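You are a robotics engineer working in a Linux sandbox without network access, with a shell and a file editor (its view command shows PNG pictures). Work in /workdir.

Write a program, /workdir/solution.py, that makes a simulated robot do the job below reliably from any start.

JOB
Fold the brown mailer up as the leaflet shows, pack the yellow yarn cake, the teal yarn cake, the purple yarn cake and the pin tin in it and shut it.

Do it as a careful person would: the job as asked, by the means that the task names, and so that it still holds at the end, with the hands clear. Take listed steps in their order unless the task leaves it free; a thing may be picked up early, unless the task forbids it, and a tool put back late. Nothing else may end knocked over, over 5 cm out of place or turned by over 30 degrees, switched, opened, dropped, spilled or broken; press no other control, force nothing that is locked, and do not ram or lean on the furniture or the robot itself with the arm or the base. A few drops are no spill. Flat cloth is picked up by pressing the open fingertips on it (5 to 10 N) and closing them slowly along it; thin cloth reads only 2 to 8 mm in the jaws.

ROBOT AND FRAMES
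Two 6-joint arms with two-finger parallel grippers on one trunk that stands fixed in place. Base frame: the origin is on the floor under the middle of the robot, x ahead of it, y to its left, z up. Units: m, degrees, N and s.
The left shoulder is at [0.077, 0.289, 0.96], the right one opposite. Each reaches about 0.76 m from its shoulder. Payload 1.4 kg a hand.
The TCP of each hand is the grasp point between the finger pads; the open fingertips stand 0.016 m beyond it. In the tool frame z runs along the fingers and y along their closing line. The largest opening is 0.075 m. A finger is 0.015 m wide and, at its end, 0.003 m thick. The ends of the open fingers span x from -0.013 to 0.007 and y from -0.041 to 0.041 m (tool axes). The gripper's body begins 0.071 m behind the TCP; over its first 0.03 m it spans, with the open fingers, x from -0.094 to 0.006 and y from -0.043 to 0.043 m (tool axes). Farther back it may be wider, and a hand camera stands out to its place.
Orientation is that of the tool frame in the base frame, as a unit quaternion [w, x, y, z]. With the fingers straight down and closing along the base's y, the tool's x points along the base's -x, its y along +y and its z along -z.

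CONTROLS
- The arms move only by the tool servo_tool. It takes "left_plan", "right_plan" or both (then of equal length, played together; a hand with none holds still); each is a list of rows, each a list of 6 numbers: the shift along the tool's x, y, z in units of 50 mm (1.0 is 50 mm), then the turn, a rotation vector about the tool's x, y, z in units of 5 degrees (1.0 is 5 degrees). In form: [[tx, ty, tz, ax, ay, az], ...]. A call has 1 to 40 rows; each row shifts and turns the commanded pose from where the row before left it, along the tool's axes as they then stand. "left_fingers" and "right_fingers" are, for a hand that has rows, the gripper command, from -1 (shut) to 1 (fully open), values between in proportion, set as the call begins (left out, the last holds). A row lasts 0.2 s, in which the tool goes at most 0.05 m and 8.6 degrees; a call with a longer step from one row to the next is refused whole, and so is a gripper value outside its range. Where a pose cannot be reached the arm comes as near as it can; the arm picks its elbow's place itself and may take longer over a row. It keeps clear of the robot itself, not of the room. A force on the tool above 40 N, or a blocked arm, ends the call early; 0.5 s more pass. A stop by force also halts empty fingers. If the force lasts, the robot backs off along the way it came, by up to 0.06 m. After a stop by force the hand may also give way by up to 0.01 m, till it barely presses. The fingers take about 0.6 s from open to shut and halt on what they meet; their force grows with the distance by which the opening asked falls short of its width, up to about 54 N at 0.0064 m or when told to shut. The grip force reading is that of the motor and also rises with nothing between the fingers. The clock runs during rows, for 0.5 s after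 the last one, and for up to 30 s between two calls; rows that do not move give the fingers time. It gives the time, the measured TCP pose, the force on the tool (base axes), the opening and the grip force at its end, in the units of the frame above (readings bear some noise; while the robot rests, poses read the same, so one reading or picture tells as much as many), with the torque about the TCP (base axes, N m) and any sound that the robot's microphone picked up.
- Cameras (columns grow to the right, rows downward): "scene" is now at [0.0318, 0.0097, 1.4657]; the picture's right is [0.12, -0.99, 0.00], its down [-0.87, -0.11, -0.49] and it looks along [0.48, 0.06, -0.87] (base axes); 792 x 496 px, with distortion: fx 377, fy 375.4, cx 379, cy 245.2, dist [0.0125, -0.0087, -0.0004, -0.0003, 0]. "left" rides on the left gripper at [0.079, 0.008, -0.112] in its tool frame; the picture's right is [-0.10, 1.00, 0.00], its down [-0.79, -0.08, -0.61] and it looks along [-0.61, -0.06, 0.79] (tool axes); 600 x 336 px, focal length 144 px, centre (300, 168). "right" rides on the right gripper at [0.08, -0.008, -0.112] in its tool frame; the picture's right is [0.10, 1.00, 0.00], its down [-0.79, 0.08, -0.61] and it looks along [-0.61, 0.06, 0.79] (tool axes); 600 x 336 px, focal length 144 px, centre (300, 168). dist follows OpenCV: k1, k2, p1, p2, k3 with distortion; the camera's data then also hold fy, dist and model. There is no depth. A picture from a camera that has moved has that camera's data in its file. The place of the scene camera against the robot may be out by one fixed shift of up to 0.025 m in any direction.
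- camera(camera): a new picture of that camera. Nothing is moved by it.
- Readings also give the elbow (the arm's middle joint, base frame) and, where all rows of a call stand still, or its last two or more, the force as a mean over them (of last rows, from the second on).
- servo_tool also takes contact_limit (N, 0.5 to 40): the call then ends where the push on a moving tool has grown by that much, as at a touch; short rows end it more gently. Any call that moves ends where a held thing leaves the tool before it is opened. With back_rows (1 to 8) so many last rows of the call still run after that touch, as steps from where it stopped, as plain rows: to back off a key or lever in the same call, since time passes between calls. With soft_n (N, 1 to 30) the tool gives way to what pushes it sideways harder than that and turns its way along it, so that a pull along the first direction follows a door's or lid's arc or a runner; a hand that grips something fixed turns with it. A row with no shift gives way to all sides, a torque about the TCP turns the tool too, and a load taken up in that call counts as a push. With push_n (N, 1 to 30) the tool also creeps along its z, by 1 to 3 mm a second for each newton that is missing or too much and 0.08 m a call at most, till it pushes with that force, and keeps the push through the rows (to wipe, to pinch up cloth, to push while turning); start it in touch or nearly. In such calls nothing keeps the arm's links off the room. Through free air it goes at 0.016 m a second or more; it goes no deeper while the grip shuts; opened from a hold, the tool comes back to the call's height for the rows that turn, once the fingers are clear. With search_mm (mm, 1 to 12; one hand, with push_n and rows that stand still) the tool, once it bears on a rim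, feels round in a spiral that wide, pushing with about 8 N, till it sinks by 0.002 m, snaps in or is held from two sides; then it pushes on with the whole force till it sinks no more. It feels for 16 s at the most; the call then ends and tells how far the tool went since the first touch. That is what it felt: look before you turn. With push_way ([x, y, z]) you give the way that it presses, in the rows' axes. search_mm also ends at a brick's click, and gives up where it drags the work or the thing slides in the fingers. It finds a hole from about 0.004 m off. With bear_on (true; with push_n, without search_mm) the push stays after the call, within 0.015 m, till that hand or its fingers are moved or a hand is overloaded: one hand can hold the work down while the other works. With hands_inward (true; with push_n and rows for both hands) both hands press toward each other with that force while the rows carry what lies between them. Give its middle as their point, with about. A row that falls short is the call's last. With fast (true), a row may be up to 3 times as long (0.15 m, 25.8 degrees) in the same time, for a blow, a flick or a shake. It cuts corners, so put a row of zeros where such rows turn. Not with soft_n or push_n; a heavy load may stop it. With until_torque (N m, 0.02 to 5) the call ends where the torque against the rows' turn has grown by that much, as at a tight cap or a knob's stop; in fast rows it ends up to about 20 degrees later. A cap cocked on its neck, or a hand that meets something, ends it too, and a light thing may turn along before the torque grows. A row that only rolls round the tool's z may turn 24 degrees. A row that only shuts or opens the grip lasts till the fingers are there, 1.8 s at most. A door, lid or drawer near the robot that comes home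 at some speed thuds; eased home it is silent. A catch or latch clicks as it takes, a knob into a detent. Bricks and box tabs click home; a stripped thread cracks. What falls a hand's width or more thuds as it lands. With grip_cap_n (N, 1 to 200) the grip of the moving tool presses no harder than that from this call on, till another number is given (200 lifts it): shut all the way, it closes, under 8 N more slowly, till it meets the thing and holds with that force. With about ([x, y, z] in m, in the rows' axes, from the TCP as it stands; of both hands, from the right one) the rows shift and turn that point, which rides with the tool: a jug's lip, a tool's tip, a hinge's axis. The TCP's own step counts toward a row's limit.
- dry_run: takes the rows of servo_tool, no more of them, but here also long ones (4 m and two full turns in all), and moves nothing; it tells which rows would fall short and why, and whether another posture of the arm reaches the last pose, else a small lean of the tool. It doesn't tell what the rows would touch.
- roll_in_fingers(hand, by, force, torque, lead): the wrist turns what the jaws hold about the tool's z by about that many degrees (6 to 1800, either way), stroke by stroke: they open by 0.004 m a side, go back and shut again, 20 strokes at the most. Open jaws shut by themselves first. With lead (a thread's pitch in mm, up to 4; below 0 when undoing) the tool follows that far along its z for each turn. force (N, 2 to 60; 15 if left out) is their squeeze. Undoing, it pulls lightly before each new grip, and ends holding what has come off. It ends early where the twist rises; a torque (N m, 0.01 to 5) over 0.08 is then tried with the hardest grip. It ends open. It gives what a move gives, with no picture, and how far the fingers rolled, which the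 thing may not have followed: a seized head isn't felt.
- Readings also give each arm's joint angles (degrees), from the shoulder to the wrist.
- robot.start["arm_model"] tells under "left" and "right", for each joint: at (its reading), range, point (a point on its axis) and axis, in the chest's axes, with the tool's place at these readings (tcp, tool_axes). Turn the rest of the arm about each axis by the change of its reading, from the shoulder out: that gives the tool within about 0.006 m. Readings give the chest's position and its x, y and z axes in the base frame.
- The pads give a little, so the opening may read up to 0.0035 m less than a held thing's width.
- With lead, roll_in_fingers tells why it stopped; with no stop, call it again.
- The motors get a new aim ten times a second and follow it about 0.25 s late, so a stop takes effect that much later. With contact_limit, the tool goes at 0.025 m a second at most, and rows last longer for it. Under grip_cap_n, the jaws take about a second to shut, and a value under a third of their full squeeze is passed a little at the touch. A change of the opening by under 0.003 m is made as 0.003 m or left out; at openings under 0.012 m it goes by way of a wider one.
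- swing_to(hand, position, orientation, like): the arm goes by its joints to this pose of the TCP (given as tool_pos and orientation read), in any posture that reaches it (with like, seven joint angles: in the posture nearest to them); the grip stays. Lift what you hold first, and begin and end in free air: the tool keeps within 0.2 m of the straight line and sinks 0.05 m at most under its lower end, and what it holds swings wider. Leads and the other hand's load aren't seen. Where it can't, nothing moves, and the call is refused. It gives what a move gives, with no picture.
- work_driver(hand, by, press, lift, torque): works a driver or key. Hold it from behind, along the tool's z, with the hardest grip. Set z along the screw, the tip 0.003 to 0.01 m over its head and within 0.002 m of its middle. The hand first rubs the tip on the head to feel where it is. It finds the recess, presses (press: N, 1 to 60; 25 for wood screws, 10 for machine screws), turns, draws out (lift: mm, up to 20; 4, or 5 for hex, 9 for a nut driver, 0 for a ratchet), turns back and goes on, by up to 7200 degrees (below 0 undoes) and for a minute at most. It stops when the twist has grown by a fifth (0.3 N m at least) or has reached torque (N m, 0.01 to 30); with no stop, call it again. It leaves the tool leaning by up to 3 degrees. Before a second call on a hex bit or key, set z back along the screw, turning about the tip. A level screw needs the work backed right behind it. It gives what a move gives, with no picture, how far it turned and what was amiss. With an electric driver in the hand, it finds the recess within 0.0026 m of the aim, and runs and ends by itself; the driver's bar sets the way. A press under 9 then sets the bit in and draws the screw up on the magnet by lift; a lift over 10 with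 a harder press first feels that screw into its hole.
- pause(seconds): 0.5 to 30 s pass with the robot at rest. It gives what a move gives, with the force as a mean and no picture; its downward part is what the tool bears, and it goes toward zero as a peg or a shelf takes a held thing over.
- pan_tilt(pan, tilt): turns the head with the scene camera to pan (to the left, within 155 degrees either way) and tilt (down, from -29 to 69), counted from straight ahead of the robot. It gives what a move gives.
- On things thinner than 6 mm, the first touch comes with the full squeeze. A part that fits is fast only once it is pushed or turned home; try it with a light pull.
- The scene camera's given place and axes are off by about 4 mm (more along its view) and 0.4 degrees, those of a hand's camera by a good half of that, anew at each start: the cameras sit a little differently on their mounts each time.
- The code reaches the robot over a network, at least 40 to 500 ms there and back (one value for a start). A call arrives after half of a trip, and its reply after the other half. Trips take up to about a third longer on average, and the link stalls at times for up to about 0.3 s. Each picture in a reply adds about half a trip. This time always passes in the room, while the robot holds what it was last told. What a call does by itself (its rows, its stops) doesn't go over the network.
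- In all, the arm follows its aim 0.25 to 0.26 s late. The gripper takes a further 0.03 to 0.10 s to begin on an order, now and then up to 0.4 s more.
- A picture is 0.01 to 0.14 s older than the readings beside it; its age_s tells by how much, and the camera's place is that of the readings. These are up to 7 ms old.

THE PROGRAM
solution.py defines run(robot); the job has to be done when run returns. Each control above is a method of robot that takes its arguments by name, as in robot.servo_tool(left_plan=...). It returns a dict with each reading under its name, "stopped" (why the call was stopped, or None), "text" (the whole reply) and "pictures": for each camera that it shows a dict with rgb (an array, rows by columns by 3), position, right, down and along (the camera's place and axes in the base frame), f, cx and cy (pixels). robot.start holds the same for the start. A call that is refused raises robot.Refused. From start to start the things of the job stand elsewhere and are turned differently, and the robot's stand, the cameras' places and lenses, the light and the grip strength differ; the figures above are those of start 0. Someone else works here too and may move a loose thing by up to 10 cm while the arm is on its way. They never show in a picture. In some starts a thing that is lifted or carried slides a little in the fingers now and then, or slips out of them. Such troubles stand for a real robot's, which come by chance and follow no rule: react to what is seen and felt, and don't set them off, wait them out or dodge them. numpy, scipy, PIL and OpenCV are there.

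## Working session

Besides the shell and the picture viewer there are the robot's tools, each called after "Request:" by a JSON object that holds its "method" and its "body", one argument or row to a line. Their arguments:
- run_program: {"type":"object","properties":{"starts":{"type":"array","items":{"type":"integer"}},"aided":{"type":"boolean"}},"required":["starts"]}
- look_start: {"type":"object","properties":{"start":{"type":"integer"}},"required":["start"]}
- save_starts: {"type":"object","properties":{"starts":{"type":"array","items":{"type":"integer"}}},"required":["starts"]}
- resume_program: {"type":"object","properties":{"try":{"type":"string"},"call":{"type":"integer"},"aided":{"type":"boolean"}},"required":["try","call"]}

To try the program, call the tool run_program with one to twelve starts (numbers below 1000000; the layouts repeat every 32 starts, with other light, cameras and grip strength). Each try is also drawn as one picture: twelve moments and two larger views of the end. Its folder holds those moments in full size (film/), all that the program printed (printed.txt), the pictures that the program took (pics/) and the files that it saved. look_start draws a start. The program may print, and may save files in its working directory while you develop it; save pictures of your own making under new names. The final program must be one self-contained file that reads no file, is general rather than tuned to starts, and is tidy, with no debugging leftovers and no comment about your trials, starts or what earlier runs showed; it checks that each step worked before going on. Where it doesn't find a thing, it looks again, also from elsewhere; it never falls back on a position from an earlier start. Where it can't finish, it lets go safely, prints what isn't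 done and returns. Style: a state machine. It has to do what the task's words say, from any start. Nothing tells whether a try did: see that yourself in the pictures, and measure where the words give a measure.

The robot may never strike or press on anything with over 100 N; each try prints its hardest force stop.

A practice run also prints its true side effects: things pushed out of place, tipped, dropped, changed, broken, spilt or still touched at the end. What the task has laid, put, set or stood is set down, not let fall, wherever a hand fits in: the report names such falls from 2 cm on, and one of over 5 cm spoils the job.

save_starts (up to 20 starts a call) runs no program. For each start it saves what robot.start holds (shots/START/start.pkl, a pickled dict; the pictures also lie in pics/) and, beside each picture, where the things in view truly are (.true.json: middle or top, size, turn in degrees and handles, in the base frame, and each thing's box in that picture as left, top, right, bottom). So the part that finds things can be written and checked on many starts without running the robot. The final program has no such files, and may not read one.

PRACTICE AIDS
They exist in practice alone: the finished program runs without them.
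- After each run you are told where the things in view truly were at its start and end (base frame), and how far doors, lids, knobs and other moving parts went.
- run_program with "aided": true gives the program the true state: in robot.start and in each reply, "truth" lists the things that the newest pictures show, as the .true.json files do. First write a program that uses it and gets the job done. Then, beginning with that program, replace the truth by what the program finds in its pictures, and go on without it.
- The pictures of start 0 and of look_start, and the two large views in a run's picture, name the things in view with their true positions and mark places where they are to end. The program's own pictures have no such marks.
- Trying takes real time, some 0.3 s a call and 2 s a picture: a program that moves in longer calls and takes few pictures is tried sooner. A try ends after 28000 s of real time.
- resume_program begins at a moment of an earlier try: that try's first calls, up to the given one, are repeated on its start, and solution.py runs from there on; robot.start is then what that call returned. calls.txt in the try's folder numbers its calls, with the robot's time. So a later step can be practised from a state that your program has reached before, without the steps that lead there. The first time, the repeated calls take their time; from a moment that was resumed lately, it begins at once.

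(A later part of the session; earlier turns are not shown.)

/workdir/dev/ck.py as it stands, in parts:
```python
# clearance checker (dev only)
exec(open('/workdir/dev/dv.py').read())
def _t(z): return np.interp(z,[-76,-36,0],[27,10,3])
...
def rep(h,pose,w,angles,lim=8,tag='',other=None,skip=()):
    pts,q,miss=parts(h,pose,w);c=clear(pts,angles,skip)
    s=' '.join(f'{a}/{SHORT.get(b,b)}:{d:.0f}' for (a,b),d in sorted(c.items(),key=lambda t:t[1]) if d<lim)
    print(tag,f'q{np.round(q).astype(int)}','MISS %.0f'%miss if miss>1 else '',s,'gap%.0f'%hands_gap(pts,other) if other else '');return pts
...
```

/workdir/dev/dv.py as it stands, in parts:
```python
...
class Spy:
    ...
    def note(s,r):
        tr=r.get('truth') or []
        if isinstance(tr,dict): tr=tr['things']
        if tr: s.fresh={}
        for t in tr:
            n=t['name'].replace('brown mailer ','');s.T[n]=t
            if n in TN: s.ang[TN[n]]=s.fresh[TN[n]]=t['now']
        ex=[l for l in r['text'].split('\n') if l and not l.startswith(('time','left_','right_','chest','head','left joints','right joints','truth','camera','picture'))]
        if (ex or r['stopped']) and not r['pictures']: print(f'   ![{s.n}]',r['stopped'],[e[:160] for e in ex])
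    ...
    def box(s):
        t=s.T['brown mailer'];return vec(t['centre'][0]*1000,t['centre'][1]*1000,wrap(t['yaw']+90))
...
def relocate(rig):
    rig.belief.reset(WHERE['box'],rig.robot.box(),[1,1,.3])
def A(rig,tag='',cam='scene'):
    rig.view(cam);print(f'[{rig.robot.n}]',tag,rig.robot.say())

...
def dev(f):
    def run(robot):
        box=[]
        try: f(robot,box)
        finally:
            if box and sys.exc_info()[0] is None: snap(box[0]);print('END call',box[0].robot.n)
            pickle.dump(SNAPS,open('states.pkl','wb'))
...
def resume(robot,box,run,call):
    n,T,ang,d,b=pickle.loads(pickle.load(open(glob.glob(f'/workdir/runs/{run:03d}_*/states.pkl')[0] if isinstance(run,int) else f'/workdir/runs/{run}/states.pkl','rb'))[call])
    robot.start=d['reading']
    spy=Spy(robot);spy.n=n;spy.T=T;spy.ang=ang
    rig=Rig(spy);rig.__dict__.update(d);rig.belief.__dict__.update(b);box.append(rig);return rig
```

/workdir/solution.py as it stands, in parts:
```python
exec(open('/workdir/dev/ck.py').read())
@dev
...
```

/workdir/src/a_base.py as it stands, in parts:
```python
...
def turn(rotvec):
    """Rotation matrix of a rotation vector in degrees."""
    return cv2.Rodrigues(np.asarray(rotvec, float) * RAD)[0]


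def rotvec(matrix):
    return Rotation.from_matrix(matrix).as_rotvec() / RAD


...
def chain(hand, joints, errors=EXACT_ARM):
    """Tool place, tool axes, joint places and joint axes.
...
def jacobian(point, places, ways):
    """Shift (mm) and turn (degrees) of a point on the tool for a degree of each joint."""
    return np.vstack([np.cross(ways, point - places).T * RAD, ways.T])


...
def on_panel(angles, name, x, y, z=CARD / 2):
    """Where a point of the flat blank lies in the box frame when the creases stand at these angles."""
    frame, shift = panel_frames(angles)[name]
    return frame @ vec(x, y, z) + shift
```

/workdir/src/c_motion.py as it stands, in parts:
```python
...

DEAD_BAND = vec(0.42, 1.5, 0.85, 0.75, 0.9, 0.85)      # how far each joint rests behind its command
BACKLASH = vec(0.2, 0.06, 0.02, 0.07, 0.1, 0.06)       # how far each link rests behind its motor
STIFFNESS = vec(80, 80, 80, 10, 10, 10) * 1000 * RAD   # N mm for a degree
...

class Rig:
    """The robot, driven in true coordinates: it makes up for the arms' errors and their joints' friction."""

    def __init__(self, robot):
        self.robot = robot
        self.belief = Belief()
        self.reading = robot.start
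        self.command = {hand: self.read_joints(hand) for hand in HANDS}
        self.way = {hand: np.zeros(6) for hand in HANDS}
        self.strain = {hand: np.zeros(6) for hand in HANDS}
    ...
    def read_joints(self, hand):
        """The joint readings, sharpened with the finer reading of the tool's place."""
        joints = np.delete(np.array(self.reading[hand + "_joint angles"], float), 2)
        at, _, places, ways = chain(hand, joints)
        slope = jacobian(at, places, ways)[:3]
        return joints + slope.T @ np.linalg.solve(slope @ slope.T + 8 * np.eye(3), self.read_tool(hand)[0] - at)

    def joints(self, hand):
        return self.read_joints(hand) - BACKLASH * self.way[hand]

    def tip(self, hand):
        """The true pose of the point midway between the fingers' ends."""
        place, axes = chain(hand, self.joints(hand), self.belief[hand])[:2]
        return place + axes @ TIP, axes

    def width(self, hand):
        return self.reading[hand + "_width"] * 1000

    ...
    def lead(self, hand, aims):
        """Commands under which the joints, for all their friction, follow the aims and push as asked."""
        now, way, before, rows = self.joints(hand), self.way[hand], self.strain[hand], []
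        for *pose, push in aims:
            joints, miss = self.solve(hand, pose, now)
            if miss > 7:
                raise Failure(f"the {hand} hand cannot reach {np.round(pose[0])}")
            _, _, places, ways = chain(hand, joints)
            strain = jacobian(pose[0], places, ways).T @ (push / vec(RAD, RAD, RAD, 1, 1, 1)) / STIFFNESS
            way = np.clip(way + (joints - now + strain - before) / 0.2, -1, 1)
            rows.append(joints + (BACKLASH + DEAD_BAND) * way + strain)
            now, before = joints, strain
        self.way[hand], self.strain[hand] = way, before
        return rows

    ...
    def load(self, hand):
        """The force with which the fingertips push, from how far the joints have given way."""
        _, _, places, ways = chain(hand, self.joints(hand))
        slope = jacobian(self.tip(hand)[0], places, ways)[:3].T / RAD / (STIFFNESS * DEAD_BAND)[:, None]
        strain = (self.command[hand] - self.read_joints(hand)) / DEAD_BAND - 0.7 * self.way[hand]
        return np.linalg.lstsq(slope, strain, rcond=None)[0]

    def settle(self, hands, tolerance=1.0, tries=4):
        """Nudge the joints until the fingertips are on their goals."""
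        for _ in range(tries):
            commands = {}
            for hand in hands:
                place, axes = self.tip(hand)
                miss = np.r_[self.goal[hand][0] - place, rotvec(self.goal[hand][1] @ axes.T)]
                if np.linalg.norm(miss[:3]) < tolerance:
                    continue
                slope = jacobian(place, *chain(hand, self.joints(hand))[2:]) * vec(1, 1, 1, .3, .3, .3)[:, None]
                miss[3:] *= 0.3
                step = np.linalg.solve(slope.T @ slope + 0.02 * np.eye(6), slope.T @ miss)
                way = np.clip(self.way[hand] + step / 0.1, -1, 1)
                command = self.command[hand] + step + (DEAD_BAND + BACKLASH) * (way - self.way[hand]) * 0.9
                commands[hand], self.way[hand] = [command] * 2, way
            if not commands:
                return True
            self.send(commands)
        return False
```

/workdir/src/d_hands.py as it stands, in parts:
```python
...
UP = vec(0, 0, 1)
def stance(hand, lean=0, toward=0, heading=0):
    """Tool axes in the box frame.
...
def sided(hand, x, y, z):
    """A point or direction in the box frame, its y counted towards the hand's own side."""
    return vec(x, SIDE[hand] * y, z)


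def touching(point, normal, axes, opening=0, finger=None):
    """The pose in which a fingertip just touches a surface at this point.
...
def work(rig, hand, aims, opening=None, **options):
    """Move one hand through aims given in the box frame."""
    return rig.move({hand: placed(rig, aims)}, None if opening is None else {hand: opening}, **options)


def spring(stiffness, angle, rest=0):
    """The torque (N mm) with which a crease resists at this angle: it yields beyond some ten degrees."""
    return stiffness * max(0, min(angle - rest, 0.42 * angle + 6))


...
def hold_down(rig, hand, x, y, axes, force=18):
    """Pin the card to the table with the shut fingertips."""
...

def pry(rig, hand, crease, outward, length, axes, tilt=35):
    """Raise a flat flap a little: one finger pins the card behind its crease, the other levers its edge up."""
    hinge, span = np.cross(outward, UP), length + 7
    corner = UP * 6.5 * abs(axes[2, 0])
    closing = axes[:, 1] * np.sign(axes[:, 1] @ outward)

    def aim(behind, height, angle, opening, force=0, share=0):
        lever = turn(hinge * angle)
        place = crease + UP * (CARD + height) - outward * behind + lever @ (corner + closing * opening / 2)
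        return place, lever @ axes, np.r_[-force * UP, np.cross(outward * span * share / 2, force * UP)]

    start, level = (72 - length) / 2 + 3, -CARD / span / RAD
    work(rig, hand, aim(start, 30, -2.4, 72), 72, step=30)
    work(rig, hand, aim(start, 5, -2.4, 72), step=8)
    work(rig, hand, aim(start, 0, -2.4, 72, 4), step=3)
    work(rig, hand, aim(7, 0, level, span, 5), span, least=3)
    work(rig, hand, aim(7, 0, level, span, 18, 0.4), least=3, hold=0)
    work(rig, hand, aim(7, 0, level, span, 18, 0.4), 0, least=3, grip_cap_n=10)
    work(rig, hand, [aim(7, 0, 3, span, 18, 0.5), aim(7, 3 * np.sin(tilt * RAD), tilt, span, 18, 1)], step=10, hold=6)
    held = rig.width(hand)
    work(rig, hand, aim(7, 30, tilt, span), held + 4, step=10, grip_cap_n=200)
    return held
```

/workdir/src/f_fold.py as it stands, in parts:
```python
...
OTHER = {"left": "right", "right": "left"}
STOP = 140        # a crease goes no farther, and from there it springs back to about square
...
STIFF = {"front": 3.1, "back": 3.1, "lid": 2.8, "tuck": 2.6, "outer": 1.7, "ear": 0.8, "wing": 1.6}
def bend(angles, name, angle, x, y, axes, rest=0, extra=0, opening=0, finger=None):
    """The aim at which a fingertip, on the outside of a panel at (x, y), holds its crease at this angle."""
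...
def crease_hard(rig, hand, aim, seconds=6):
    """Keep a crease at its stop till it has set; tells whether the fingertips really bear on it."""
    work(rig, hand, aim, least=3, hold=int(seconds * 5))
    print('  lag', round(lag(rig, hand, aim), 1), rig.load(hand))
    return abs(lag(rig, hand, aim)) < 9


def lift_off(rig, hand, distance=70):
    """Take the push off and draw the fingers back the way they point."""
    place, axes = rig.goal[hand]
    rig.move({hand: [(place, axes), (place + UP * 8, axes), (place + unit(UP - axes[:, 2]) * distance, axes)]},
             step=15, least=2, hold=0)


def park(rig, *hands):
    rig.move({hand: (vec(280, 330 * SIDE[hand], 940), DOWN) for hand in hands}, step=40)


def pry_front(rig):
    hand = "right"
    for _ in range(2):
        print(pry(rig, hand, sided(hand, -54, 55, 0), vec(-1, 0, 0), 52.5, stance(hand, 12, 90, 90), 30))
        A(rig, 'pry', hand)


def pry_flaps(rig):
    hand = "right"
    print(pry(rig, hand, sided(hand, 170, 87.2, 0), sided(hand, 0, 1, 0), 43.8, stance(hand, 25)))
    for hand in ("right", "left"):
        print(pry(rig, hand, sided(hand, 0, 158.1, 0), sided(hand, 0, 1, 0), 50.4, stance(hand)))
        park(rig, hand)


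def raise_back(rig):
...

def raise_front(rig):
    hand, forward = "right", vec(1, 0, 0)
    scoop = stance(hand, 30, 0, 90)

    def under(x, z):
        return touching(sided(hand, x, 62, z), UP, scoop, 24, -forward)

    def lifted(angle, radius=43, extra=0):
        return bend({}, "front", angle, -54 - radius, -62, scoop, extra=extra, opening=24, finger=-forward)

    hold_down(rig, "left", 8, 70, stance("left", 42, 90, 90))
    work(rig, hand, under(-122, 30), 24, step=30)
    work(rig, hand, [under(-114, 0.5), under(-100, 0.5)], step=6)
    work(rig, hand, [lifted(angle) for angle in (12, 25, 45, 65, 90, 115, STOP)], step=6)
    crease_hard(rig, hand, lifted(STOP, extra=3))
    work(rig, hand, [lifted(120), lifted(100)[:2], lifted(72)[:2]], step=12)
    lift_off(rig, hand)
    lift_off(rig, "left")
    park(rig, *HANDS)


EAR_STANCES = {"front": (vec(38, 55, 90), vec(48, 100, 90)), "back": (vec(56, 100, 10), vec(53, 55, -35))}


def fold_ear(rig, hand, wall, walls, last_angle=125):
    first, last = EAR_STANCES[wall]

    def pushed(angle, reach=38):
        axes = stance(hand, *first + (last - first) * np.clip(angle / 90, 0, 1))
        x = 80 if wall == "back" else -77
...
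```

```bash
cd /workdir; cat > /tmp/e2.py <<'EOF'
import numpy as np
np.set_printoptions(precision=2,suppress=True,linewidth=200)
import matplotlib
EOF
python3 /tmp/e2.py 2>&1 | tail -1
cat > /tmp/e2.py <<'EOF'
import numpy as np,cv2
np.set_printoptions(precision=2,suppress=True,linewidth=200)
D=np.load('/tmp/D.npy');K=np.array([80,80,80,10,10,10])*17.45
Wt=np.array([0,36,26,4.3,4.3,0]);G=D[:,26:32]*Wt/K
a=np.array([.42,.2,.3,.73,.68,.76]);w=D[:,14:20];e=D[:,8:14];dq=D[:,20:26]
r=e-w*(a+.15*np.abs(G))-.04*G
ok=(np.abs(w)==1)&(np.abs(dq)>.5)
im=np.full((600,1500,3),255,np.uint8)
for j in range(6):
    m=ok[:,j];print(j,'rms %.2f'%r[m,j].std(),'mean %.2f'%r[m,j].mean(),'band %.2f'%(r*w)[m,j].mean(),end=' ')
    nx=np.arange(len(D)-2);s=m[nx]&m[nx+2]&(D[nx+2,1]>0)
    for nm,t in(('same',w[nx,j]==w[nx+2,j]),('rev',w[nx,j]!=w[nx+2,j])): print(nm,'%.2f'%np.corrcoef(r[nx[s&t],j],r[nx[s&t]+2,j])[0,1],end=' ')
    # the same move on other arms
    R=np.where(m,r[:,j],np.nan).reshape(4,-1,2).transpose(1,0,2).reshape(66,8)
    print('between moves %.2f within %.2f'%(np.nanstd(np.nanmean(R,1)),np.sqrt(np.nanmean(np.nanvar(R,1)))))
    for i in np.nonzero(m&(D[:,1]>0))[0]:
        cv2.circle(im,(int(j%3*500+250+dq[i,j]*28),int(j//3*300+150-r[i,j]*150)),2,(200,0,0),-1)
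cv2.imwrite('/workdir/dev/m.png',im)
EOF
python3 /tmp/e2.py 2>/dev/null
```

```text
ModuleNotFoundError: No module named 'matplotlib'
0 rms 0.14 mean -0.03 band -0.01 same 0.51 rev 0.13 between moves 0.06 within 0.13
1 rms 0.19 mean 0.19 band 0.03 same 0.46 rev 0.28 between moves 0.09 within 0.17
2 rms 0.26 mean -0.07 band -0.00 same 0.40 rev 0.27 between moves 0.13 within 0.23
3 rms 0.27 mean -0.03 band -0.02 same 0.47 rev 0.16 between moves 0.14 within 0.24
4 rms 0.19 mean -0.10 band 0.04 same 0.14 rev -0.17 between moves 0.13 within 0.13
5 rms 0.20 mean 0.00 band 0.02 same 0.30 rev -0.06 between moves 0.10 within 0.17
```

```bash
cd /workdir; python3 - <<'EOF'
s=open('src/c_motion.py').read()
s=s.replace('''DEAD_BAND = vec(0.42, 1.5, 0.85, 0.75, 0.9, 0.85)      # how far each joint rests behind its command
''','''FRICTION = vec(0.42, 0.22, 0.3, 0.72, 0.7, 0.77)       # how far each joint rests behind its command when idle
GEAR_LOSS = 0.15                                       # and how much farther for each degree of strain
WEIGHT = vec(0, 36, 26, 4.3, 4.3, 0)                   # what each joint carries (N)
SAG = vec(0, 0.014, 0.055, 0.05, 0.14, 0)              # the share of it that the motors do not make up for
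''')
s=s.replace('''class Rig:
''','''def friction(hand, joints, strain):
    """For each joint, the dead band about its command and the sag under the arm's weight (degrees)."""
    _, frame, places, ways = chain(hand, joints)
    levers = jacobian(places[5] + 50 * frame[:, 2], places, ways)[2] / RAD
    levers[1] = 0.6 * levers[1] + 0.4 * jacobian((places[2] + places[3]) / 2, places, ways)[2, 1] / RAD
    carried = WEIGHT * levers / STIFFNESS
    return FRICTION + GEAR_LOSS * np.abs(carried + strain), SAG * carried


class Rig:
''')
s=s.replace('''            rows.append(joints + (BACKLASH + DEAD_BAND) * way + strain)
''','''            band, sag = friction(hand, joints, strain)
            rows.append(joints + (BACKLASH + band) * way + sag + strain)
''')
s=s.replace('''        slope = jacobian(self.tip(hand)[0], places, ways)[:3].T / RAD / (STIFFNESS * DEAD_BAND)[:, None]
        strain = (self.command[hand] - self.read_joints(hand)) / DEAD_BAND - 0.7 * self.way[hand]
''','''        band, sag = friction(hand, self.joints(hand), self.strain[hand])
        slope = jacobian(self.tip(hand)[0], places, ways)[:3].T / RAD / (STIFFNESS * band)[:, None]
        strain = (self.command[hand] - self.read_joints(hand) - sag) / band - 0.8 * self.way[hand]
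''')
s=s.replace('''                command = self.command[hand] + step + (DEAD_BAND + BACKLASH) * (way - self.way[hand]) * 0.9
''','''                band = friction(hand, self.joints(hand), self.strain[hand])[0]
                command = self.command[hand] + step + (band + BACKLASH) * (way - self.way[hand]) * 0.9
''')
open('src/c_motion.py','w').write(s)

s=open('src/d_hands.py').read()
a=s.index('    start, level =');
s=s[:a]+'''    def cocked():
        return rotvec(rig.tip(hand)[1] @ rig.goal[hand][1].T) @ rig.belief.box()[1] @ hinge

    start, level = (72 - length) / 2 + 3, -CARD / span / RAD - 0.4
    work(rig, hand, aim(start, 30, level, 72), 72, step=30)
    work(rig, hand, aim(start, 5, level, 72), step=8)
    work(rig, hand, aim(start, 0, level, 72, 4), step=3)
    work(rig, hand, aim(7, 0, level, span, 5), span, least=3)
    work(rig, hand, aim(7, 0, level, span, 16, 0.3), least=3, hold=0)
    print('cocked', cocked())
    level -= max(cocked(), 0)
    work(rig, hand, aim(7, 0, level, span, 16, 0.3), hold=0)
    work(rig, hand, aim(7, 0, level, span, 16, 0.3), 0, least=3, grip_cap_n=10)
    if rig.width(hand) > length - 10:
        work(rig, hand, [aim(7, 0, 3, span, 16, 0.5), aim(7, 3 * np.sin(tilt * RAD), tilt, span, 16, 1)], step=10, hold=6)
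    held = rig.width(hand)
    work(rig, hand, aim(7, 30, tilt, span), held + 4, step=10, grip_cap_n=200)
    return held
'''
open('src/d_hands.py','w').write(s)

s=open('src/f_fold.py').read()
a=s.index('def raise_front');b=s.index('EAR_STANCES')
s=s[:a]+'''def raise_front(rig):
    hand, forward = "right", vec(1, 0, 0)
    scoop = stance(hand, 36, 30, 90)

    def under(x, z):
        return touching(sided(hand, x, 62, z), UP, scoop, 24, -forward)

    def hooked(angle):
        """The finger's pad, a little above its end, bears on the wall's edge."""
        edge = on_panel({"front": angle}, "front", -105, -62, 0)
        place = touching(edge + scoop[:, 2] * 12, np.zeros(3), scoop, 24, -forward)[0]
        return place, scoop, ry(angle + 25) @ UP * (0.7 + spring(STIFF["front"], angle) / 48)

    def pushed(angle, extra=0):
        return bend({}, "front", angle, -54 - 43, -62, scoop, extra=extra, opening=24, finger=-forward)

    hold_down(rig, "left", 0, 38, stance("left", 42, 78, 90), 20)
    work(rig, hand, under(-120, 30), 24, step=30)
    work(rig, hand, under(-112, 4), step=6)
    rig.settle([hand])
    work(rig, hand, [hooked(angle) for angle in (18, 30, 45, 60)] + [pushed(angle) for angle in (80, 100, 120, STOP)], step=6)
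    crease_hard(rig, hand, pushed(STOP, extra=3))
    work(rig, hand, [pushed(120), pushed(100)[:2], pushed(72)[:2]], step=12)
    lift_off(rig, hand)
    lift_off(rig, "left")
    park(rig, *HANDS)


'''+s[b:]
open('src/f_fold.py','w').write(s)
EOF
cat > /tmp/c.py <<'EOF'
exec(open('/workdir/dev/ck.py').read())
ORIGIN=vec(390,-22,720)
base={'back':78,'right inner':15,'left inner':15,'right wing':15}
hand,o='right','left'
oth=rep(o,touching(sided(o,0,38,3),UP,stance(o,42,78,90)),0,{**base,'front':140},20,'hold')
for st in((36,30,90),):
  sc=stance(hand,*st)
  for a in(20,45,90,140):
    rep(hand,bend({}, "front", a, -54 - 43, SIDE[hand]*62, sc,opening=24, finger=-vec(1,0,0))[:2],24,{**base,'front':a},20,f'{st} front {a}',oth,skip=(('tip','front'),))
EOF
python3 /tmp/c.py
```

```text
hold q[ 33  39 122 -14  62 -48]  fing/front:0 tip/floor:0 tip/front:9 fing/floor:12 cam/Li:19 body/front:19 fing/Lfe:20 
(36, 30, 90) front 20 q[ 54  25 150 -29 104 -40]  fing/front:3 gap30
(36, 30, 90) front 45 q[ 52  20 149 -23 103 -42]  fing/front:4 gap31
(36, 30, 90) front 90 q[ 47  19 144 -18 100 -46]  fing/front:9 gap27
(36, 30, 90) front 140 q[ 42  25 139 -19  97 -50]  fing/front:15 gap7
```

```bash
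cd /workdir; sed -i 's/touching(sided(o,0,38,3),UP,stance(o,42,78,90))/touching(sided(o,9,38,3),UP,stance(o,43,90,90))/' /tmp/c.py; python3 /tmp/c.py
sed -i 's/hold_down(rig, "left", 0, 38, stance("left", 42, 78, 90), 20)/hold_down(rig, "left", 9, 38, stance("left", 43, 90, 90), 20)/' src/f_fold.py
cat > solution.py <<'EOF'
exec(open('/workdir/dev/dv.py').read())
@dev
def run(robot,box):
    rig=resume(robot,box,34,113)
    pry_front(rig);A(rig,'pried');relocate(rig)
    pry_flaps(rig);A(rig,'pried');relocate(rig)
    raise_back(rig);A(rig,'back');relocate(rig)
    raise_front(rig);A(rig,'front');relocate(rig)
    for h in('right','left'):
        hold_down(rig,OTHER[h],5,45,stance(OTHER[h],35,90,90))
        for w in('back','front'):
            fold_ear(rig,h,w,{'front':82,'back':78});A(rig,h+w,h)
        lift_off(rig,OTHER[h]);park(rig,*HANDS);A(rig,h);relocate(rig)
EOF
python3 - <<'EOF'
s=open('/workdir/dev/dv.py').read()
s=s.replace("        try: f(robot,box)\n","        try: f(robot,box)\n        except Failure as e: print('FAILURE',e)\n")
open('/workdir/dev/dv.py','w').write(s)
EOF
```

```text
hold q[ 30  43 112   1  54 -52]  tip/floor:0 body/back:8 fing/front:8 body/Lbe:8 body/Lw:9 body/lid:9 fing/floor:12 cam/Li:15 fing/Lfe:17 wrist/tuck:17 tip/front:18 body/front:18 body/Lfe:19 
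(36, 30, 90) front 20 q[ 54  25 150 -29 104 -40]  fing/front:3 gap53
(36, 30, 90) front 45 q[ 52  20 149 -23 103 -42]  fing/front:4 gap49
(36, 30, 90) front 90 q[ 47  19 144 -18 100 -46]  fing/front:9 gap37
(36, 30, 90) front 140 q[ 42  25 139 -19  97 -50]  fing/front:15 gap16
```

Request:
{"method": "resume_program", "body": {
  "try": "runs/034_start12",
  "call": 113,
  "aided": true
}}

```text
start 12: the program ran to its end; ended at 445 s after 84 calls; force stops 0; side effects: yarn box is still touched; picture: runs/043_start12/film.png
truly, at the start (base frame, m): brown mailer middle [0.384, -0.015, 0.721], turned -78.0 degrees; yellow yarn cake middle [0.503, -0.303, 0.734], turned 29.0 degrees; brown mailer inside top [0.388, -0.015, 0.723], turned -78.0 degrees; teal yarn cake middle [0.309, -0.266, 0.734], turned -35.0 degrees; purple yarn cake middle [0.41, 0.251, 0.734], turned -152.0 degrees; pin tin middle [0.492, 0.182, 0.73], turned 15.0 degrees; brown mailer right front ear middle [0.33, -0.147, 0.721], turned to -0.0 degrees (shut 90.0, open 0.0); brown mailer right wall top middle [0.415, -0.167, 0.721], turned to 0.0 degrees (shut 90.0, open 0.0); brown mailer right inner wall middle [0.421, -0.196, 0.721], turned to 0.0 degrees (shut 90.0, open 0.0); brown mailer right outer wall middle [0.409, -0.138, 0.721], turned to -0.0 degrees (shut 90.0, open 0.0); brown mailer right back ear middle [0.485, -0.116, 0.721], turned to 0.0 degrees (shut 90.0, open 0.0); brown mailer front wall middle [0.305, -0.031, 0.721], turned to 0.0 degrees (shut 90.0, open 0.0); brown mailer back wall middle [0.463, 0.001, 0.721], turned to -0.0 degrees (shut 90.0, open 0.0); brown mailer right lid wing middle [0.562, -0.087, 0.721], turned to 0.0 degrees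 (shut 90.0, open 0.0); brown mailer lid middle [0.54, 0.016, 0.721], turned to -0.0 degrees (shut 90.0, open 0.0); brown mailer left front ear middle [0.283, 0.085, 0.721], turned to -0.0 degrees (shut 90.0, open 0.0)
truly, at the end (base frame, m): brown mailer middle [0.395, -0.014, 0.721], turned -74.0 degrees; yellow yarn cake middle [0.47, -0.289, 0.734], turned 30.0 degrees; brown mailer inside top [0.399, -0.012, 0.723], turned -74.0 degrees; teal yarn cake middle [0.284, -0.328, 0.734], turned -35.0 degrees; purple yarn cake middle [0.301, 0.33, 0.734], turned -152.0 degrees; pin tin middle [0.401, 0.39, 0.73], turned 14.0 degrees; brown mailer left outer wall middle [0.36, 0.107, 0.722], turned to 0.2 degrees (shut 90.0, open 0.0); brown mailer left wall top middle [0.352, 0.135, 0.722], turned to -0.2 degrees (shut 90.0, open 0.0); brown mailer left front ear middle [0.286, 0.078, 0.722], turned to 0.0 degrees (shut 90.0, open 0.0); brown mailer front wall middle [0.318, -0.036, 0.722], turned to 0.1 degrees (shut 90.0, open 0.0); brown mailer left back ear middle [0.438, 0.122, 0.722], turned to 0.0 degrees (shut 90.0, open 0.0); brown mailer back wall middle [0.472, 0.009, 0.721], turned to -0.0 degrees (shut 90.0, open 0.0); brown mailer left inner wall middle [0.344, 0.162, 0.729], turned to 15.7 degrees (shut 90.0, open 0.0); brown mailer left lid wing middle [0.52, 0.133, 0.722], turned to 0.0 degrees (shut 90.0, open 0.0); brown mailer lid middle [0.548, 0.03, 0.722], turned to 0.0 degrees (shut 90.0, open 0.0); brown mailer right outer wall middle [0.429, -0.134, 0.722], turned to 0.1 degrees (shut 90.0, open 0.0)
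truly, parts that move: brown mailer right front ear turns from 90 (shut) to 0 (open) degrees: -0 at the start, -0 to 0.1 on the way, 0.1 at the end; brown mailer right wall top turns from 90 (shut) to 0 (open) degrees: 0 at the start, -1 to 0.7 on the way, -0.8 at the end; brown mailer right inner wall turns from 90 (shut) to 0 (open) degrees: 0 at the start, 0 to 38.2 on the way, 13.1 at the end; brown mailer right outer wall turns from 90 (shut) to 0 (open) degrees: -0 at the start, -0.1 to 0.1 on the way, 0.1 at the end; brown mailer right back ear turns from 90 (shut) to 0 (open) degrees: 0 at the start, 0 to 0.1 on the way, 0.1 at the end; brown mailer front wall turns from 90 (shut) to 0 (open) degrees: 0 at the start, 0 to 0.1 on the way, 0.1 at the end; brown mailer back wall turns from 90 (shut) to 0 (open) degrees: -0 at the start, -0 to -0 on the way, -0 at the end; brown mailer right lid wing turns from 90 (shut) to 0 (open) degrees: 0 at the start, 0 to 0.1 on the way, 0 at the end
cocked 1.4049422633579407
0.0
[123] pry box[399. -21.   2.] z2 t0 
cocked 1.5184122429087419
0.0
[133] pry box[396. -22.   2.] z2 t0 
[134] pried box[396. -22.   2.] z2 t0 
cocked 1.2590085005797296
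31.5
cocked 0.9899681107727458
43.7
cocked 1.0111759476350164
44.8
[163] pried box[389. -21.   2.] z2 t0 Li:16 Rr:-1 Ri:13
  lag -16.306890247337886 [-0.3 -0.4  0.7]
  lag -40.4 [-0.5  0.6 -1. ]
[179] back box[393. -12.  16.] z2 t0 Li:16 Rr:-1 Ri:13
   ![182] stopped in row 7 (left hand): the arm was blocked (hand on something outside); the commanded pose is now the measured one ['stops so far: 1', 'stopped in row 7 (left hand): the arm was blocked (hand on something outside); the commanded pose is now the measured one']
   ![183] None ['stops so far: 1']
   ![184] None ['stops so far: 1']
   ![185] None ['stops so far: 1']
   ![186] None ['stops so far: 1']
   ![187] None ['stops so far: 1']
   ![188] None ['stops so far: 1']
   ![189] None ['stops so far: 1']
  lag -6.1 [-3.4 -2.2  5.6]
   ![190] None ['stops so far: 1']
   ![191] None ['stops so far: 1']
   ![192] None ['stops so far: 1']
   ![193] None ['stops so far: 1']
[194] front box[393. -12.  16.] z1 t0 Li:16 Rr:-1 Ri:13
   ![195] None ['stops so far: 1']
   ![196] None ['stops so far: 1']
   ![197] None ['stops so far: 1']
FAILURE the right hand cannot reach [ 526. -146.  770.]
END call 197
```

```bash
cd /workdir; python3 - <<'EOF'
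s=open('src/d_hands.py').read()
a=s.index('def pry(');
s=s[:a]+'''def pry(rig, hand, crease, outward, length, axes, tilt=35, cap=6):
    """Raise a flat flap a little: one finger pins the card behind its crease, the other levers its edge up."""
    hinge, span, level = np.cross(outward, UP), length + 10, -2.4
    corner = UP * 6.5 * abs(axes[2, 0])
    closing = axes[:, 1] * np.sign(axes[:, 1] @ outward)

    def aim(behind, height, angle, opening, force=0, share=0):
        lever = turn(hinge * angle)
        place = crease + UP * (CARD + height) - outward * behind + lever @ (corner + closing * opening / 2)
        return place, lever @ axes, np.r_[-force * UP, np.cross(outward * span * share / 2, force * UP)]

    start = (73 - length) / 2 + 3
    work(rig, hand, aim(start, 30, level, 73), 73, step=30)
    work(rig, hand, aim(start, 6, level, 73), step=8)
    rig.settle([hand], 1.5, 2)
    work(rig, hand, [aim(start, 0, level, 73, 4), aim(start, 0, level, 73, 7)], step=3)
    work(rig, hand, aim(10, 0, level, span, 7), span, least=3)
    work(rig, hand, aim(10, 0, level, span, 20, 0.6), least=3, hold=0)
    work(rig, hand, aim(10, 0, level, span, 20, 0.6), 0, least=4, grip_cap_n=cap)
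    print('  w', round(rig.width(hand)-length, 1), rig.load(hand), end=' ')
    if rig.width(hand) > length - 10:
        work(rig, hand, [aim(10, 0, 3, span, 20, 0.8), aim(10, 3 * np.sin(tilt * RAD), tilt, span, 20, 1)], step=10, hold=6)
    held = rig.width(hand)
    print(round(held-length, 1), end=' ')
    work(rig, hand, aim(10, 30, tilt, span), held + 4, step=10, grip_cap_n=200)
    return held
'''
open('src/d_hands.py','w').write(s)
s=open('dev/dv.py').read()
s=s.replace("'truth','camera','picture'))]","'truth','camera','picture','stops so'))]")
open('dev/dv.py','w').write(s)
EOF
cat > solution.py <<'EOF'
exec(open('/workdir/dev/dv.py').read())
@dev
def run(robot,box):
    rig=resume(robot,box,34,113)
    def P(h,*a,**k):
        pry(rig,h,*a,**k);park(rig,h);A(rig,h);relocate(rig)
    for h in('right','left'):
        S=lambda *a:sided(h,*a)
        P(h,S(-54,55,0),vec(-1,0,0),52.5,stance(h,12,90,90),30)
        P(h,S(170,87.2,0),S(0,1,0),43.8,stance(h,25))
        P(h,S(0,158.1,0),S(0,1,0),50.4,stance(h))
        P(h,S(75,95,0),S(0,1,0),49,stance(h),cap=4)
EOF
```

```text
(no output)
```

Request:
{"method": "resume_program", "body": {
  "try": "runs/034_start12",
  "call": 113,
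  "aided": true
}}

```text
start 12: the program ran to its end; ended at 305 s after 42 calls; force stops 0; side effects: yarn box back is still touched; yarn box right back ear is still touched; picture: runs/044_start12/film.png
truly, at the start (base frame, m): brown mailer middle [0.384, -0.015, 0.721], turned -78.0 degrees; yellow yarn cake middle [0.503, -0.303, 0.734], turned 29.0 degrees; brown mailer inside top [0.388, -0.015, 0.723], turned -78.0 degrees; teal yarn cake middle [0.309, -0.266, 0.734], turned -35.0 degrees; purple yarn cake middle [0.41, 0.251, 0.734], turned -152.0 degrees; pin tin middle [0.492, 0.182, 0.73], turned 15.0 degrees; brown mailer right front ear middle [0.33, -0.147, 0.721], turned to -0.0 degrees (shut 90.0, open 0.0); brown mailer right wall top middle [0.415, -0.167, 0.721], turned to 0.0 degrees (shut 90.0, open 0.0); brown mailer right inner wall middle [0.421, -0.196, 0.721], turned to 0.0 degrees (shut 90.0, open 0.0); brown mailer right outer wall middle [0.409, -0.138, 0.721], turned to -0.0 degrees (shut 90.0, open 0.0); brown mailer right back ear middle [0.485, -0.116, 0.721], turned to 0.0 degrees (shut 90.0, open 0.0); brown mailer front wall middle [0.305, -0.031, 0.721], turned to 0.0 degrees (shut 90.0, open 0.0); brown mailer back wall middle [0.463, 0.001, 0.721], turned to -0.0 degrees (shut 90.0, open 0.0); brown mailer right lid wing middle [0.562, -0.087, 0.721], turned to 0.0 degrees (shut 90.0, open 0.0); brown mailer lid middle [0.54, 0.016, 0.721], turned to -0.0 degrees (shut 90.0, open 0.0); brown mailer left front ear middle [0.283, 0.085, 0.721], turned to -0.0 degrees (shut 90.0, open 0.0)
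truly, at the end (base frame, m): brown mailer middle [0.398, -0.027, 0.722], turned -88.0 degrees; yellow yarn cake middle [0.47, -0.289, 0.734], turned 30.0 degrees; brown mailer inside top [0.402, -0.027, 0.723], turned -88.0 degrees; teal yarn cake middle [0.284, -0.328, 0.734], turned -35.0 degrees; purple yarn cake middle [0.301, 0.33, 0.734], turned -152.0 degrees; pin tin middle [0.401, 0.39, 0.73], turned 14.0 degrees; brown mailer right back ear middle [0.481, -0.143, 0.722], turned to 0.3 degrees (shut 90.0, open 0.0); brown mailer right outer wall middle [0.402, -0.152, 0.722], turned to 0.0 degrees (shut 90.0, open 0.0); brown mailer right wall top middle [0.403, -0.182, 0.722], turned to 0.2 degrees (shut 90.0, open 0.0); brown mailer right lid wing middle [0.562, -0.128, 0.726], turned to 13.8 degrees (shut 90.0, open 0.0); brown mailer right inner wall middle [0.404, -0.212, 0.722], turned to 0.1 degrees (shut 90.0, open 0.0); brown mailer back wall middle [0.479, -0.025, 0.721], turned to -0.0 degrees (shut 90.0, open 0.0); brown mailer lid middle [0.558, -0.022, 0.721], turned to 0.0 degrees (shut 90.0, open 0.0); brown mailer right front ear middle [0.323, -0.148, 0.722], turned to 0.1 degrees (shut 90.0, open 0.0); brown mailer front wall middle [0.318, -0.03, 0.722], turned to 0.0 degrees (shut 90.0, open 0.0); brown mailer tuck flap middle [0.633, -0.02, 0.722], turned to 0.1 degrees (shut 90.0, open 0.0)
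truly, parts that move: brown mailer right front ear turns from 90 (shut) to 0 (open) degrees: -0 at the start, -0 to 0.1 on the way, 0.1 at the end; brown mailer right wall top turns from 90 (shut) to 0 (open) degrees: 0 at the start, 0 to 0.4 on the way, 0.2 at the end; brown mailer right inner wall turns from 90 (shut) to 0 (open) degrees: 0 at the start, 0 to 0.1 on the way, 0.1 at the end; brown mailer right outer wall turns from 90 (shut) to 0 (open) degrees: -0 at the start, -0 to 0.1 on the way, 0 at the end; brown mailer right back ear turns from 90 (shut) to 0 (open) degrees: 0 at the start, 0 to 0.3 on the way, 0.3 at the end; brown mailer front wall turns from 90 (shut) to 0 (open) degrees: 0 at the start, 0 to 0.4 on the way, 0 at the end; brown mailer back wall turns from 90 (shut) to 0 (open) degrees: -0 at the start, -0 to -0 on the way, -0 at the end; brown mailer right lid wing turns from 90 (shut) to 0 (open) degrees: 0 at the start, 0 to 40.5 on the way, 13.8 at the end
  w 7.3 [ -1.5  -0.3 -16.6] -34.3 [124] right box[398. -21.   2.] z2 t0 
  w 11.1 [ -0.1  -1.3 -19. ] -6.4 [136] right box[397. -22.   2.] z2 t0 
  w 10.5 [ -0.5  -0.6 -17.9] -29.8 [147] right box[398. -25.   2.] z2 t0 
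  w 10.5 [ -0.7  -0.5 -18.6] FAILURE the right hand cannot reach [ 477. -132.  740.]
END call 155
```

```bash
cd /workdir; python3 - <<'EOF'
s=open('src/d_hands.py').read()
a=s.index('    work(rig, hand, aim(10, 0, level, span, 7)');
s=s[:a]+'''    work(rig, hand, aim(9, 0, level, span, 7), span, least=3)
    work(rig, hand, aim(9, 0, level, span, 22, 0.5), least=3, hold=0)
    work(rig, hand, aim(9, 0, level + 3, span, 22, 1), 0, least=12, hold=0, grip_cap_n=cap)
    print('  w', round(rig.width(hand)-length, 1), rig.load(hand), end=' ')
    if rig.width(hand) > length - 10:
        work(rig, hand, aim(9, 3 * np.sin(tilt * RAD), tilt, span, 22, 1), step=10, hold=6)
    held = rig.width(hand)
    print(round(held-length, 1), end=' ')
    work(rig, hand, aim(9, 25, tilt - 5, span), held + 4, step=10, grip_cap_n=200)
    return held
'''
s=s.replace("length + 10, -2.4","length + 9, -2.4").replace("cap=6","cap=8")
open('src/d_hands.py','w').write(s)
EOF
sed -i 's/stance(h),cap=4)/stance(h,15),cap=6)/' solution.py
```

```text
(no output)
```

Request:
{"method": "resume_program", "body": {
  "try": "runs/034_start12",
  "call": 113,
  "aided": true
}}

```text
start 12: the program ran to its end; ended at 367 s after 67 calls; force stops 0; side effects: yarn box lid is still touched; yarn box left dust is still touched; picture: runs/045_start12/film.png
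truly, at the start (base frame, m): brown mailer middle [0.384, -0.015, 0.721], turned -78.0 degrees; yellow yarn cake middle [0.503, -0.303, 0.734], turned 29.0 degrees; brown mailer inside top [0.388, -0.015, 0.723], turned -78.0 degrees; teal yarn cake middle [0.309, -0.266, 0.734], turned -35.0 degrees; purple yarn cake middle [0.41, 0.251, 0.734], turned -152.0 degrees; pin tin middle [0.492, 0.182, 0.73], turned 15.0 degrees; brown mailer right front ear middle [0.33, -0.147, 0.721], turned to -0.0 degrees (shut 90.0, open 0.0); brown mailer right wall top middle [0.415, -0.167, 0.721], turned to 0.0 degrees (shut 90.0, open 0.0); brown mailer right inner wall middle [0.421, -0.196, 0.721], turned to 0.0 degrees (shut 90.0, open 0.0); brown mailer right outer wall middle [0.409, -0.138, 0.721], turned to -0.0 degrees (shut 90.0, open 0.0); brown mailer right back ear middle [0.485, -0.116, 0.721], turned to 0.0 degrees (shut 90.0, open 0.0); brown mailer front wall middle [0.305, -0.031, 0.721], turned to 0.0 degrees (shut 90.0, open 0.0); brown mailer back wall middle [0.463, 0.001, 0.721], turned to -0.0 degrees (shut 90.0, open 0.0); brown mailer right lid wing middle [0.562, -0.087, 0.721], turned to 0.0 degrees (shut 90.0, open 0.0); brown mailer lid middle [0.54, 0.016, 0.721], turned to -0.0 degrees (shut 90.0, open 0.0); brown mailer left front ear middle [0.283, 0.085, 0.721], turned to -0.0 degrees (shut 90.0, open 0.0)
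truly, at the end (base frame, m): brown mailer middle [0.383, -0.032, 0.722], turned -89.0 degrees; yellow yarn cake middle [0.47, -0.289, 0.734], turned 30.0 degrees; brown mailer inside top [0.387, -0.032, 0.723], turned -89.0 degrees; teal yarn cake middle [0.284, -0.328, 0.734], turned -35.0 degrees; purple yarn cake middle [0.301, 0.33, 0.734], turned -152.0 degrees; pin tin middle [0.401, 0.39, 0.73], turned 14.0 degrees; brown mailer left lid wing middle [0.541, 0.078, 0.723], turned to 4.0 degrees (shut 90.0, open 0.0); brown mailer left back ear middle [0.459, 0.088, 0.722], turned to 0.1 degrees (shut 90.0, open 0.0); brown mailer lid middle [0.543, -0.028, 0.721], turned to 0.0 degrees (shut 90.0, open 0.0); brown mailer tuck flap middle [0.618, -0.027, 0.722], turned to 0.1 degrees (shut 90.0, open 0.0); brown mailer back wall middle [0.464, -0.03, 0.722], turned to -0.0 degrees (shut 90.0, open 0.0); brown mailer left outer wall middle [0.38, 0.093, 0.721], turned to 0.0 degrees (shut 90.0, open 0.0); brown mailer left wall top middle [0.379, 0.123, 0.722], turned to 0.1 degrees (shut 90.0, open 0.0); brown mailer left inner wall middle [0.379, 0.152, 0.722], turned to -0.0 degrees (shut 90.0, open 0.0); brown mailer right lid wing middle [0.546, -0.135, 0.722], turned to 0.0 degrees (shut 90.0, open 0.0); brown mailer right back ear middle [0.465, -0.148, 0.729], turned to 17.2 degrees (shut 90.0, open 0.0)
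truly, parts that move: brown mailer right front ear turns from 90 (shut) to 0 (open) degrees: -0 at the start, -0 to 0.1 on the way, 0.1 at the end; brown mailer right wall top turns from 90 (shut) to 0 (open) degrees: 0 at the start, 0 to 3 on the way, 0.3 at the end; brown mailer right inner wall turns from 90 (shut) to 0 (open) degrees: 0 at the start, -0.1 to 38.3 on the way, 15.1 at the end; brown mailer right outer wall turns from 90 (shut) to 0 (open) degrees: -0 at the start, -0.1 to -0 on the way, 0 at the end; brown mailer right back ear turns from 90 (shut) to 0 (open) degrees: 0 at the start, 0 to 40.7 on the way, 17.2 at the end; brown mailer front wall turns from 90 (shut) to 0 (open) degrees: 0 at the start, 0 to 5.8 on the way, 5.8 at the end; brown mailer back wall turns from 90 (shut) to 0 (open) degrees: -0 at the start, -0.1 to -0 on the way, -0 at the end; brown mailer right lid wing turns from 90 (shut) to 0 (open) degrees: 0 at the start, 0 to 4.7 on the way, 0 at the end
  w 6.7 [ -2.4  -0.3 -18.8] -35.7 [124] right box[396. -22.   2.] z2 t0 
   ![131] stopped in row 4 (right hand): the arm was blocked (hand on something outside); the commanded pose is now the measured one ['stopped in row 4 (right hand): the arm was blocked (hand on something outside); the commanded pose is now the measured one']
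   ![132] stopped in row 14 (right hand): the arm was blocked (hand on something outside); the commanded pose is now the measured one ['stopped in row 14 (right hand): the arm was blocked (hand on something outside); the commanded pose is now the measured one']
  w 1.0 [ 0.2  0.2 -1. ] -43.8 [136] right box[397. -31.   0.] z2 t0 
  w 6.3 [ -0.2  -1.5 -19.6] 0.7 [148] right box[396. -33.   0.] z2 t0 Ri:15
  w 7.0 [ -0.4  -2.  -20.6] -1.1 [160] right box[394. -35.  -1.] z2 t0 Ri:15 Rbe:17
  w 7.3 [ -2.5   1.  -21.9] -52.5 [172] left box[383. -34.   1.] z2 t0 Ri:15 Rbe:17
  w 7.3 [ -3.9   4.4 -21.9] FAILURE the left hand cannot reach [551.  69. 739.]
END call 180
```

```bash
cd /workdir; python3 - <<'EOF'
s=open('src/d_hands.py').read()
a=s.index('def pry(');
s=s[:a]+'''def pry(rig, hand, crease, outward, length, axes, tilt=35, cap=7):
    """Raise a flat flap a little: one finger pins the card behind its crease, the other levers its edge up."""
    hinge, span, level = np.cross(outward, UP), length + 10, -2.4
    corner = UP * 6.5 * abs(axes[2, 0])
    closing = axes[:, 1] * np.sign(axes[:, 1] @ outward)

    def aim(height, angle, opening, down=0, inward=0, share=0):
        lever, behind = turn(hinge * angle), (opening - length) / 2 + 3 if opening > span else 10
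        place = crease + UP * (CARD + height) - outward * behind + lever @ (corner + closing * opening / 2)
        return place, lever @ axes, np.r_[-down * UP - inward * outward, np.cross(outward * span * share / 2, down * UP)]

    work(rig, hand, aim(30, level, 74), 74, step=30)
    work(rig, hand, aim(6, level, 74), step=8)
    rig.settle([hand], 1.5, 2)
    work(rig, hand, [aim(0, level, 74, 4), aim(0, level, 74, 7)], step=3)
    work(rig, hand, aim(0, level, span, 7), span, least=3)
    work(rig, hand, aim(0, level, span, 18, 2, 0.5), least=3, hold=0)
    work(rig, hand, aim(0, level + 3, span, 18, 3, 1), 0, least=10, hold=0, grip_cap_n=cap)
    print('  w', round(rig.width(hand)-length, 1), rig.load(hand), end=' ')
    if rig.width(hand) > length - 10:
        work(rig, hand, aim(-1, tilt, span, 18, 3, 1), step=10, hold=4)
    held = rig.width(hand)
    print(round(held-length, 1), rig.load(hand), rig.reading[hand+'_finger_force'], end=' ')
    work(rig, hand, aim(25, tilt - 5, span), held + 4, step=10, grip_cap_n=200)
    return held
'''
open('src/d_hands.py','w').write(s)
s=open('src/c_motion.py').read()
s=s.replace('''/ STIFFNESS
            way =''','''/ STIFFNESS
            strain *= min(1, MOST_STRAIN / (np.abs(strain).max() + 1e-9))
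            way =''')
s=s.replace('''BACKLASH =''','''MOST_STRAIN = 15.0                                     # a joint that lags much more counts as blocked
BACKLASH =''')
open('src/c_motion.py','w').write(s)
EOF
cat > solution.py <<'EOF'
exec(open('/workdir/dev/dv.py').read())
@dev
def run(robot,box):
    rig=resume(robot,box,34,113)
    def P(h,*a,**k):
        pry(rig,h,*a,**k);park(rig,h);A(rig,h);relocate(rig)
    for h in('right','left'):
        S=lambda *a:sided(h,*a)
        P(h,S(-54,55,0),vec(-1,0,0),52.5,stance(h,12,90,90),30)
        if h=='right': P(h,S(170,87.2,0),S(0,1,0),43.8,stance(h,25))
        P(h,S(0,158.1,0),S(0,1,0),50.4,stance(h))
EOF
```

```text
(no output)
```

Request:
{"method": "resume_program", "body": {
  "try": "runs/034_start12",
  "call": 113,
  "aided": true
}}

```text
start 12: the program ran to its end; ended at 344 s after 59 calls; force stops 0; side effects: none; picture: runs/046_start12/film.png
truly, at the start (base frame, m): brown mailer middle [0.384, -0.015, 0.721], turned -78.0 degrees; yellow yarn cake middle [0.503, -0.303, 0.734], turned 29.0 degrees; brown mailer inside top [0.388, -0.015, 0.723], turned -78.0 degrees; teal yarn cake middle [0.309, -0.266, 0.734], turned -35.0 degrees; purple yarn cake middle [0.41, 0.251, 0.734], turned -152.0 degrees; pin tin middle [0.492, 0.182, 0.73], turned 15.0 degrees; brown mailer right front ear middle [0.33, -0.147, 0.721], turned to -0.0 degrees (shut 90.0, open 0.0); brown mailer right wall top middle [0.415, -0.167, 0.721], turned to 0.0 degrees (shut 90.0, open 0.0); brown mailer right inner wall middle [0.421, -0.196, 0.721], turned to 0.0 degrees (shut 90.0, open 0.0); brown mailer right outer wall middle [0.409, -0.138, 0.721], turned to -0.0 degrees (shut 90.0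, open 0.0); brown mailer right back ear middle [0.485, -0.116, 0.721], turned to 0.0 degrees (shut 90.0, open 0.0); brown mailer front wall middle [0.305, -0.031, 0.721], turned to 0.0 degrees (shut 90.0, open 0.0); brown mailer back wall middle [0.463, 0.001, 0.721], turned to -0.0 degrees (shut 90.0, open 0.0); brown mailer right lid wing middle [0.562, -0.087, 0.721], turned to 0.0 degrees (shut 90.0, open 0.0); brown mailer lid middle [0.54, 0.016, 0.721], turned to -0.0 degrees (shut 90.0, open 0.0); brown mailer left front ear middle [0.283, 0.085, 0.721], turned to -0.0 degrees (shut 90.0, open 0.0)
truly, at the end (base frame, m): brown mailer middle [0.388, -0.019, 0.722], turned -88.0 degrees; yellow yarn cake middle [0.47, -0.289, 0.734], turned 30.0 degrees; brown mailer inside top [0.392, -0.019, 0.723], turned -88.0 degrees; teal yarn cake middle [0.284, -0.328, 0.734], turned -35.0 degrees; purple yarn cake middle [0.301, 0.33, 0.734], turned -152.0 degrees; pin tin middle [0.401, 0.39, 0.73], turned 14.0 degrees; brown mailer right inner wall middle [0.394, -0.202, 0.727], turned to 10.5 degrees (shut 90.0, open 0.0); brown mailer left inner wall middle [0.382, 0.165, 0.724], turned to 6.2 degrees (shut 90.0, open 0.0); brown mailer right wall top middle [0.393, -0.174, 0.722], turned to 1.0 degrees (shut 90.0, open 0.0); brown mailer right front ear middle [0.313, -0.14, 0.722], turned to 0.0 degrees (shut 90.0, open 0.0); brown mailer right outer wall middle [0.392, -0.144, 0.722], turned to 0.0 degrees (shut 90.0, open 0.0); brown mailer left wall top middle [0.383, 0.136, 0.722], turned to 0.1 degrees (shut 90.0, open 0.0); brown mailer left front ear middle [0.305, 0.097, 0.722], turned to 0.0 degrees (shut 90.0, open 0.0); brown mailer left outer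 wall middle [0.384, 0.106, 0.722], turned to -0.0 degrees (shut 90.0, open 0.0); brown mailer right back ear middle [0.471, -0.135, 0.722], turned to 0.1 degrees (shut 90.0, open 0.0); brown mailer left back ear middle [0.463, 0.102, 0.722], turned to 0.1 degrees (shut 90.0, open 0.0)
truly, parts that move: brown mailer right front ear turns from 90 (shut) to 0 (open) degrees: -0 at the start, -0 to -0 on the way, 0 at the end; brown mailer right wall top turns from 90 (shut) to 0 (open) degrees: 0 at the start, 0 to 9.2 on the way, 1 at the end; brown mailer right inner wall turns from 90 (shut) to 0 (open) degrees: 0 at the start, 0 to 31.4 on the way, 10.5 at the end; brown mailer right outer wall turns from 90 (shut) to 0 (open) degrees: -0 at the start, -0.1 to 0.1 on the way, 0 at the end; brown mailer right back ear turns from 90 (shut) to 0 (open) degrees: 0 at the start, 0 to 0.1 on the way, 0.1 at the end; brown mailer front wall turns from 90 (shut) to 0 (open) degrees: 0 at the start, 0 to 3.9 on the way, 0.6 at the end; brown mailer back wall turns from 90 (shut) to 0 (open) degrees: -0 at the start, -0 to -0 on the way, 0 at the end; brown mailer right lid wing turns from 90 (shut) to 0 (open) degrees: 0 at the start, 0 to 43.5 on the way, 18.2 at the end
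  w 7.3 [  0.4   0.  -15.3] -52.5 [ -0.6  -0.  -12.4] 23.9 [125] right box[397. -22.   2.] z2 t0 
  w 7.6 [ -0.1   0.9 -17.3] -0.1 [ -1.5   1.6 -14.8] 4.2 [137] right box[396. -24.   1.] z2 t0 
  w 8.8 [ -0.    0.9 -15.2] 1.4 [  0.2   1.9 -15. ] 7.2 [148] right box[395. -23.   1.] z2 t0 Rr:1 Ri:10
  w 8.0 [  0.6   0.1 -16.2] -51.8 [ -0.6  -0.  -12.6] 0.2 [160] left box[389. -23.   2.] z2 t0 Rr:1 Ri:10
  w 11.2 [ -0.   -0.6 -15.5] -50.4 [ -0.2   0.8 -13.5] 35.2 [172] left box[388. -19.   2.] z2 t0 Li:6 Rr:1 Ri:10
END call 172
```

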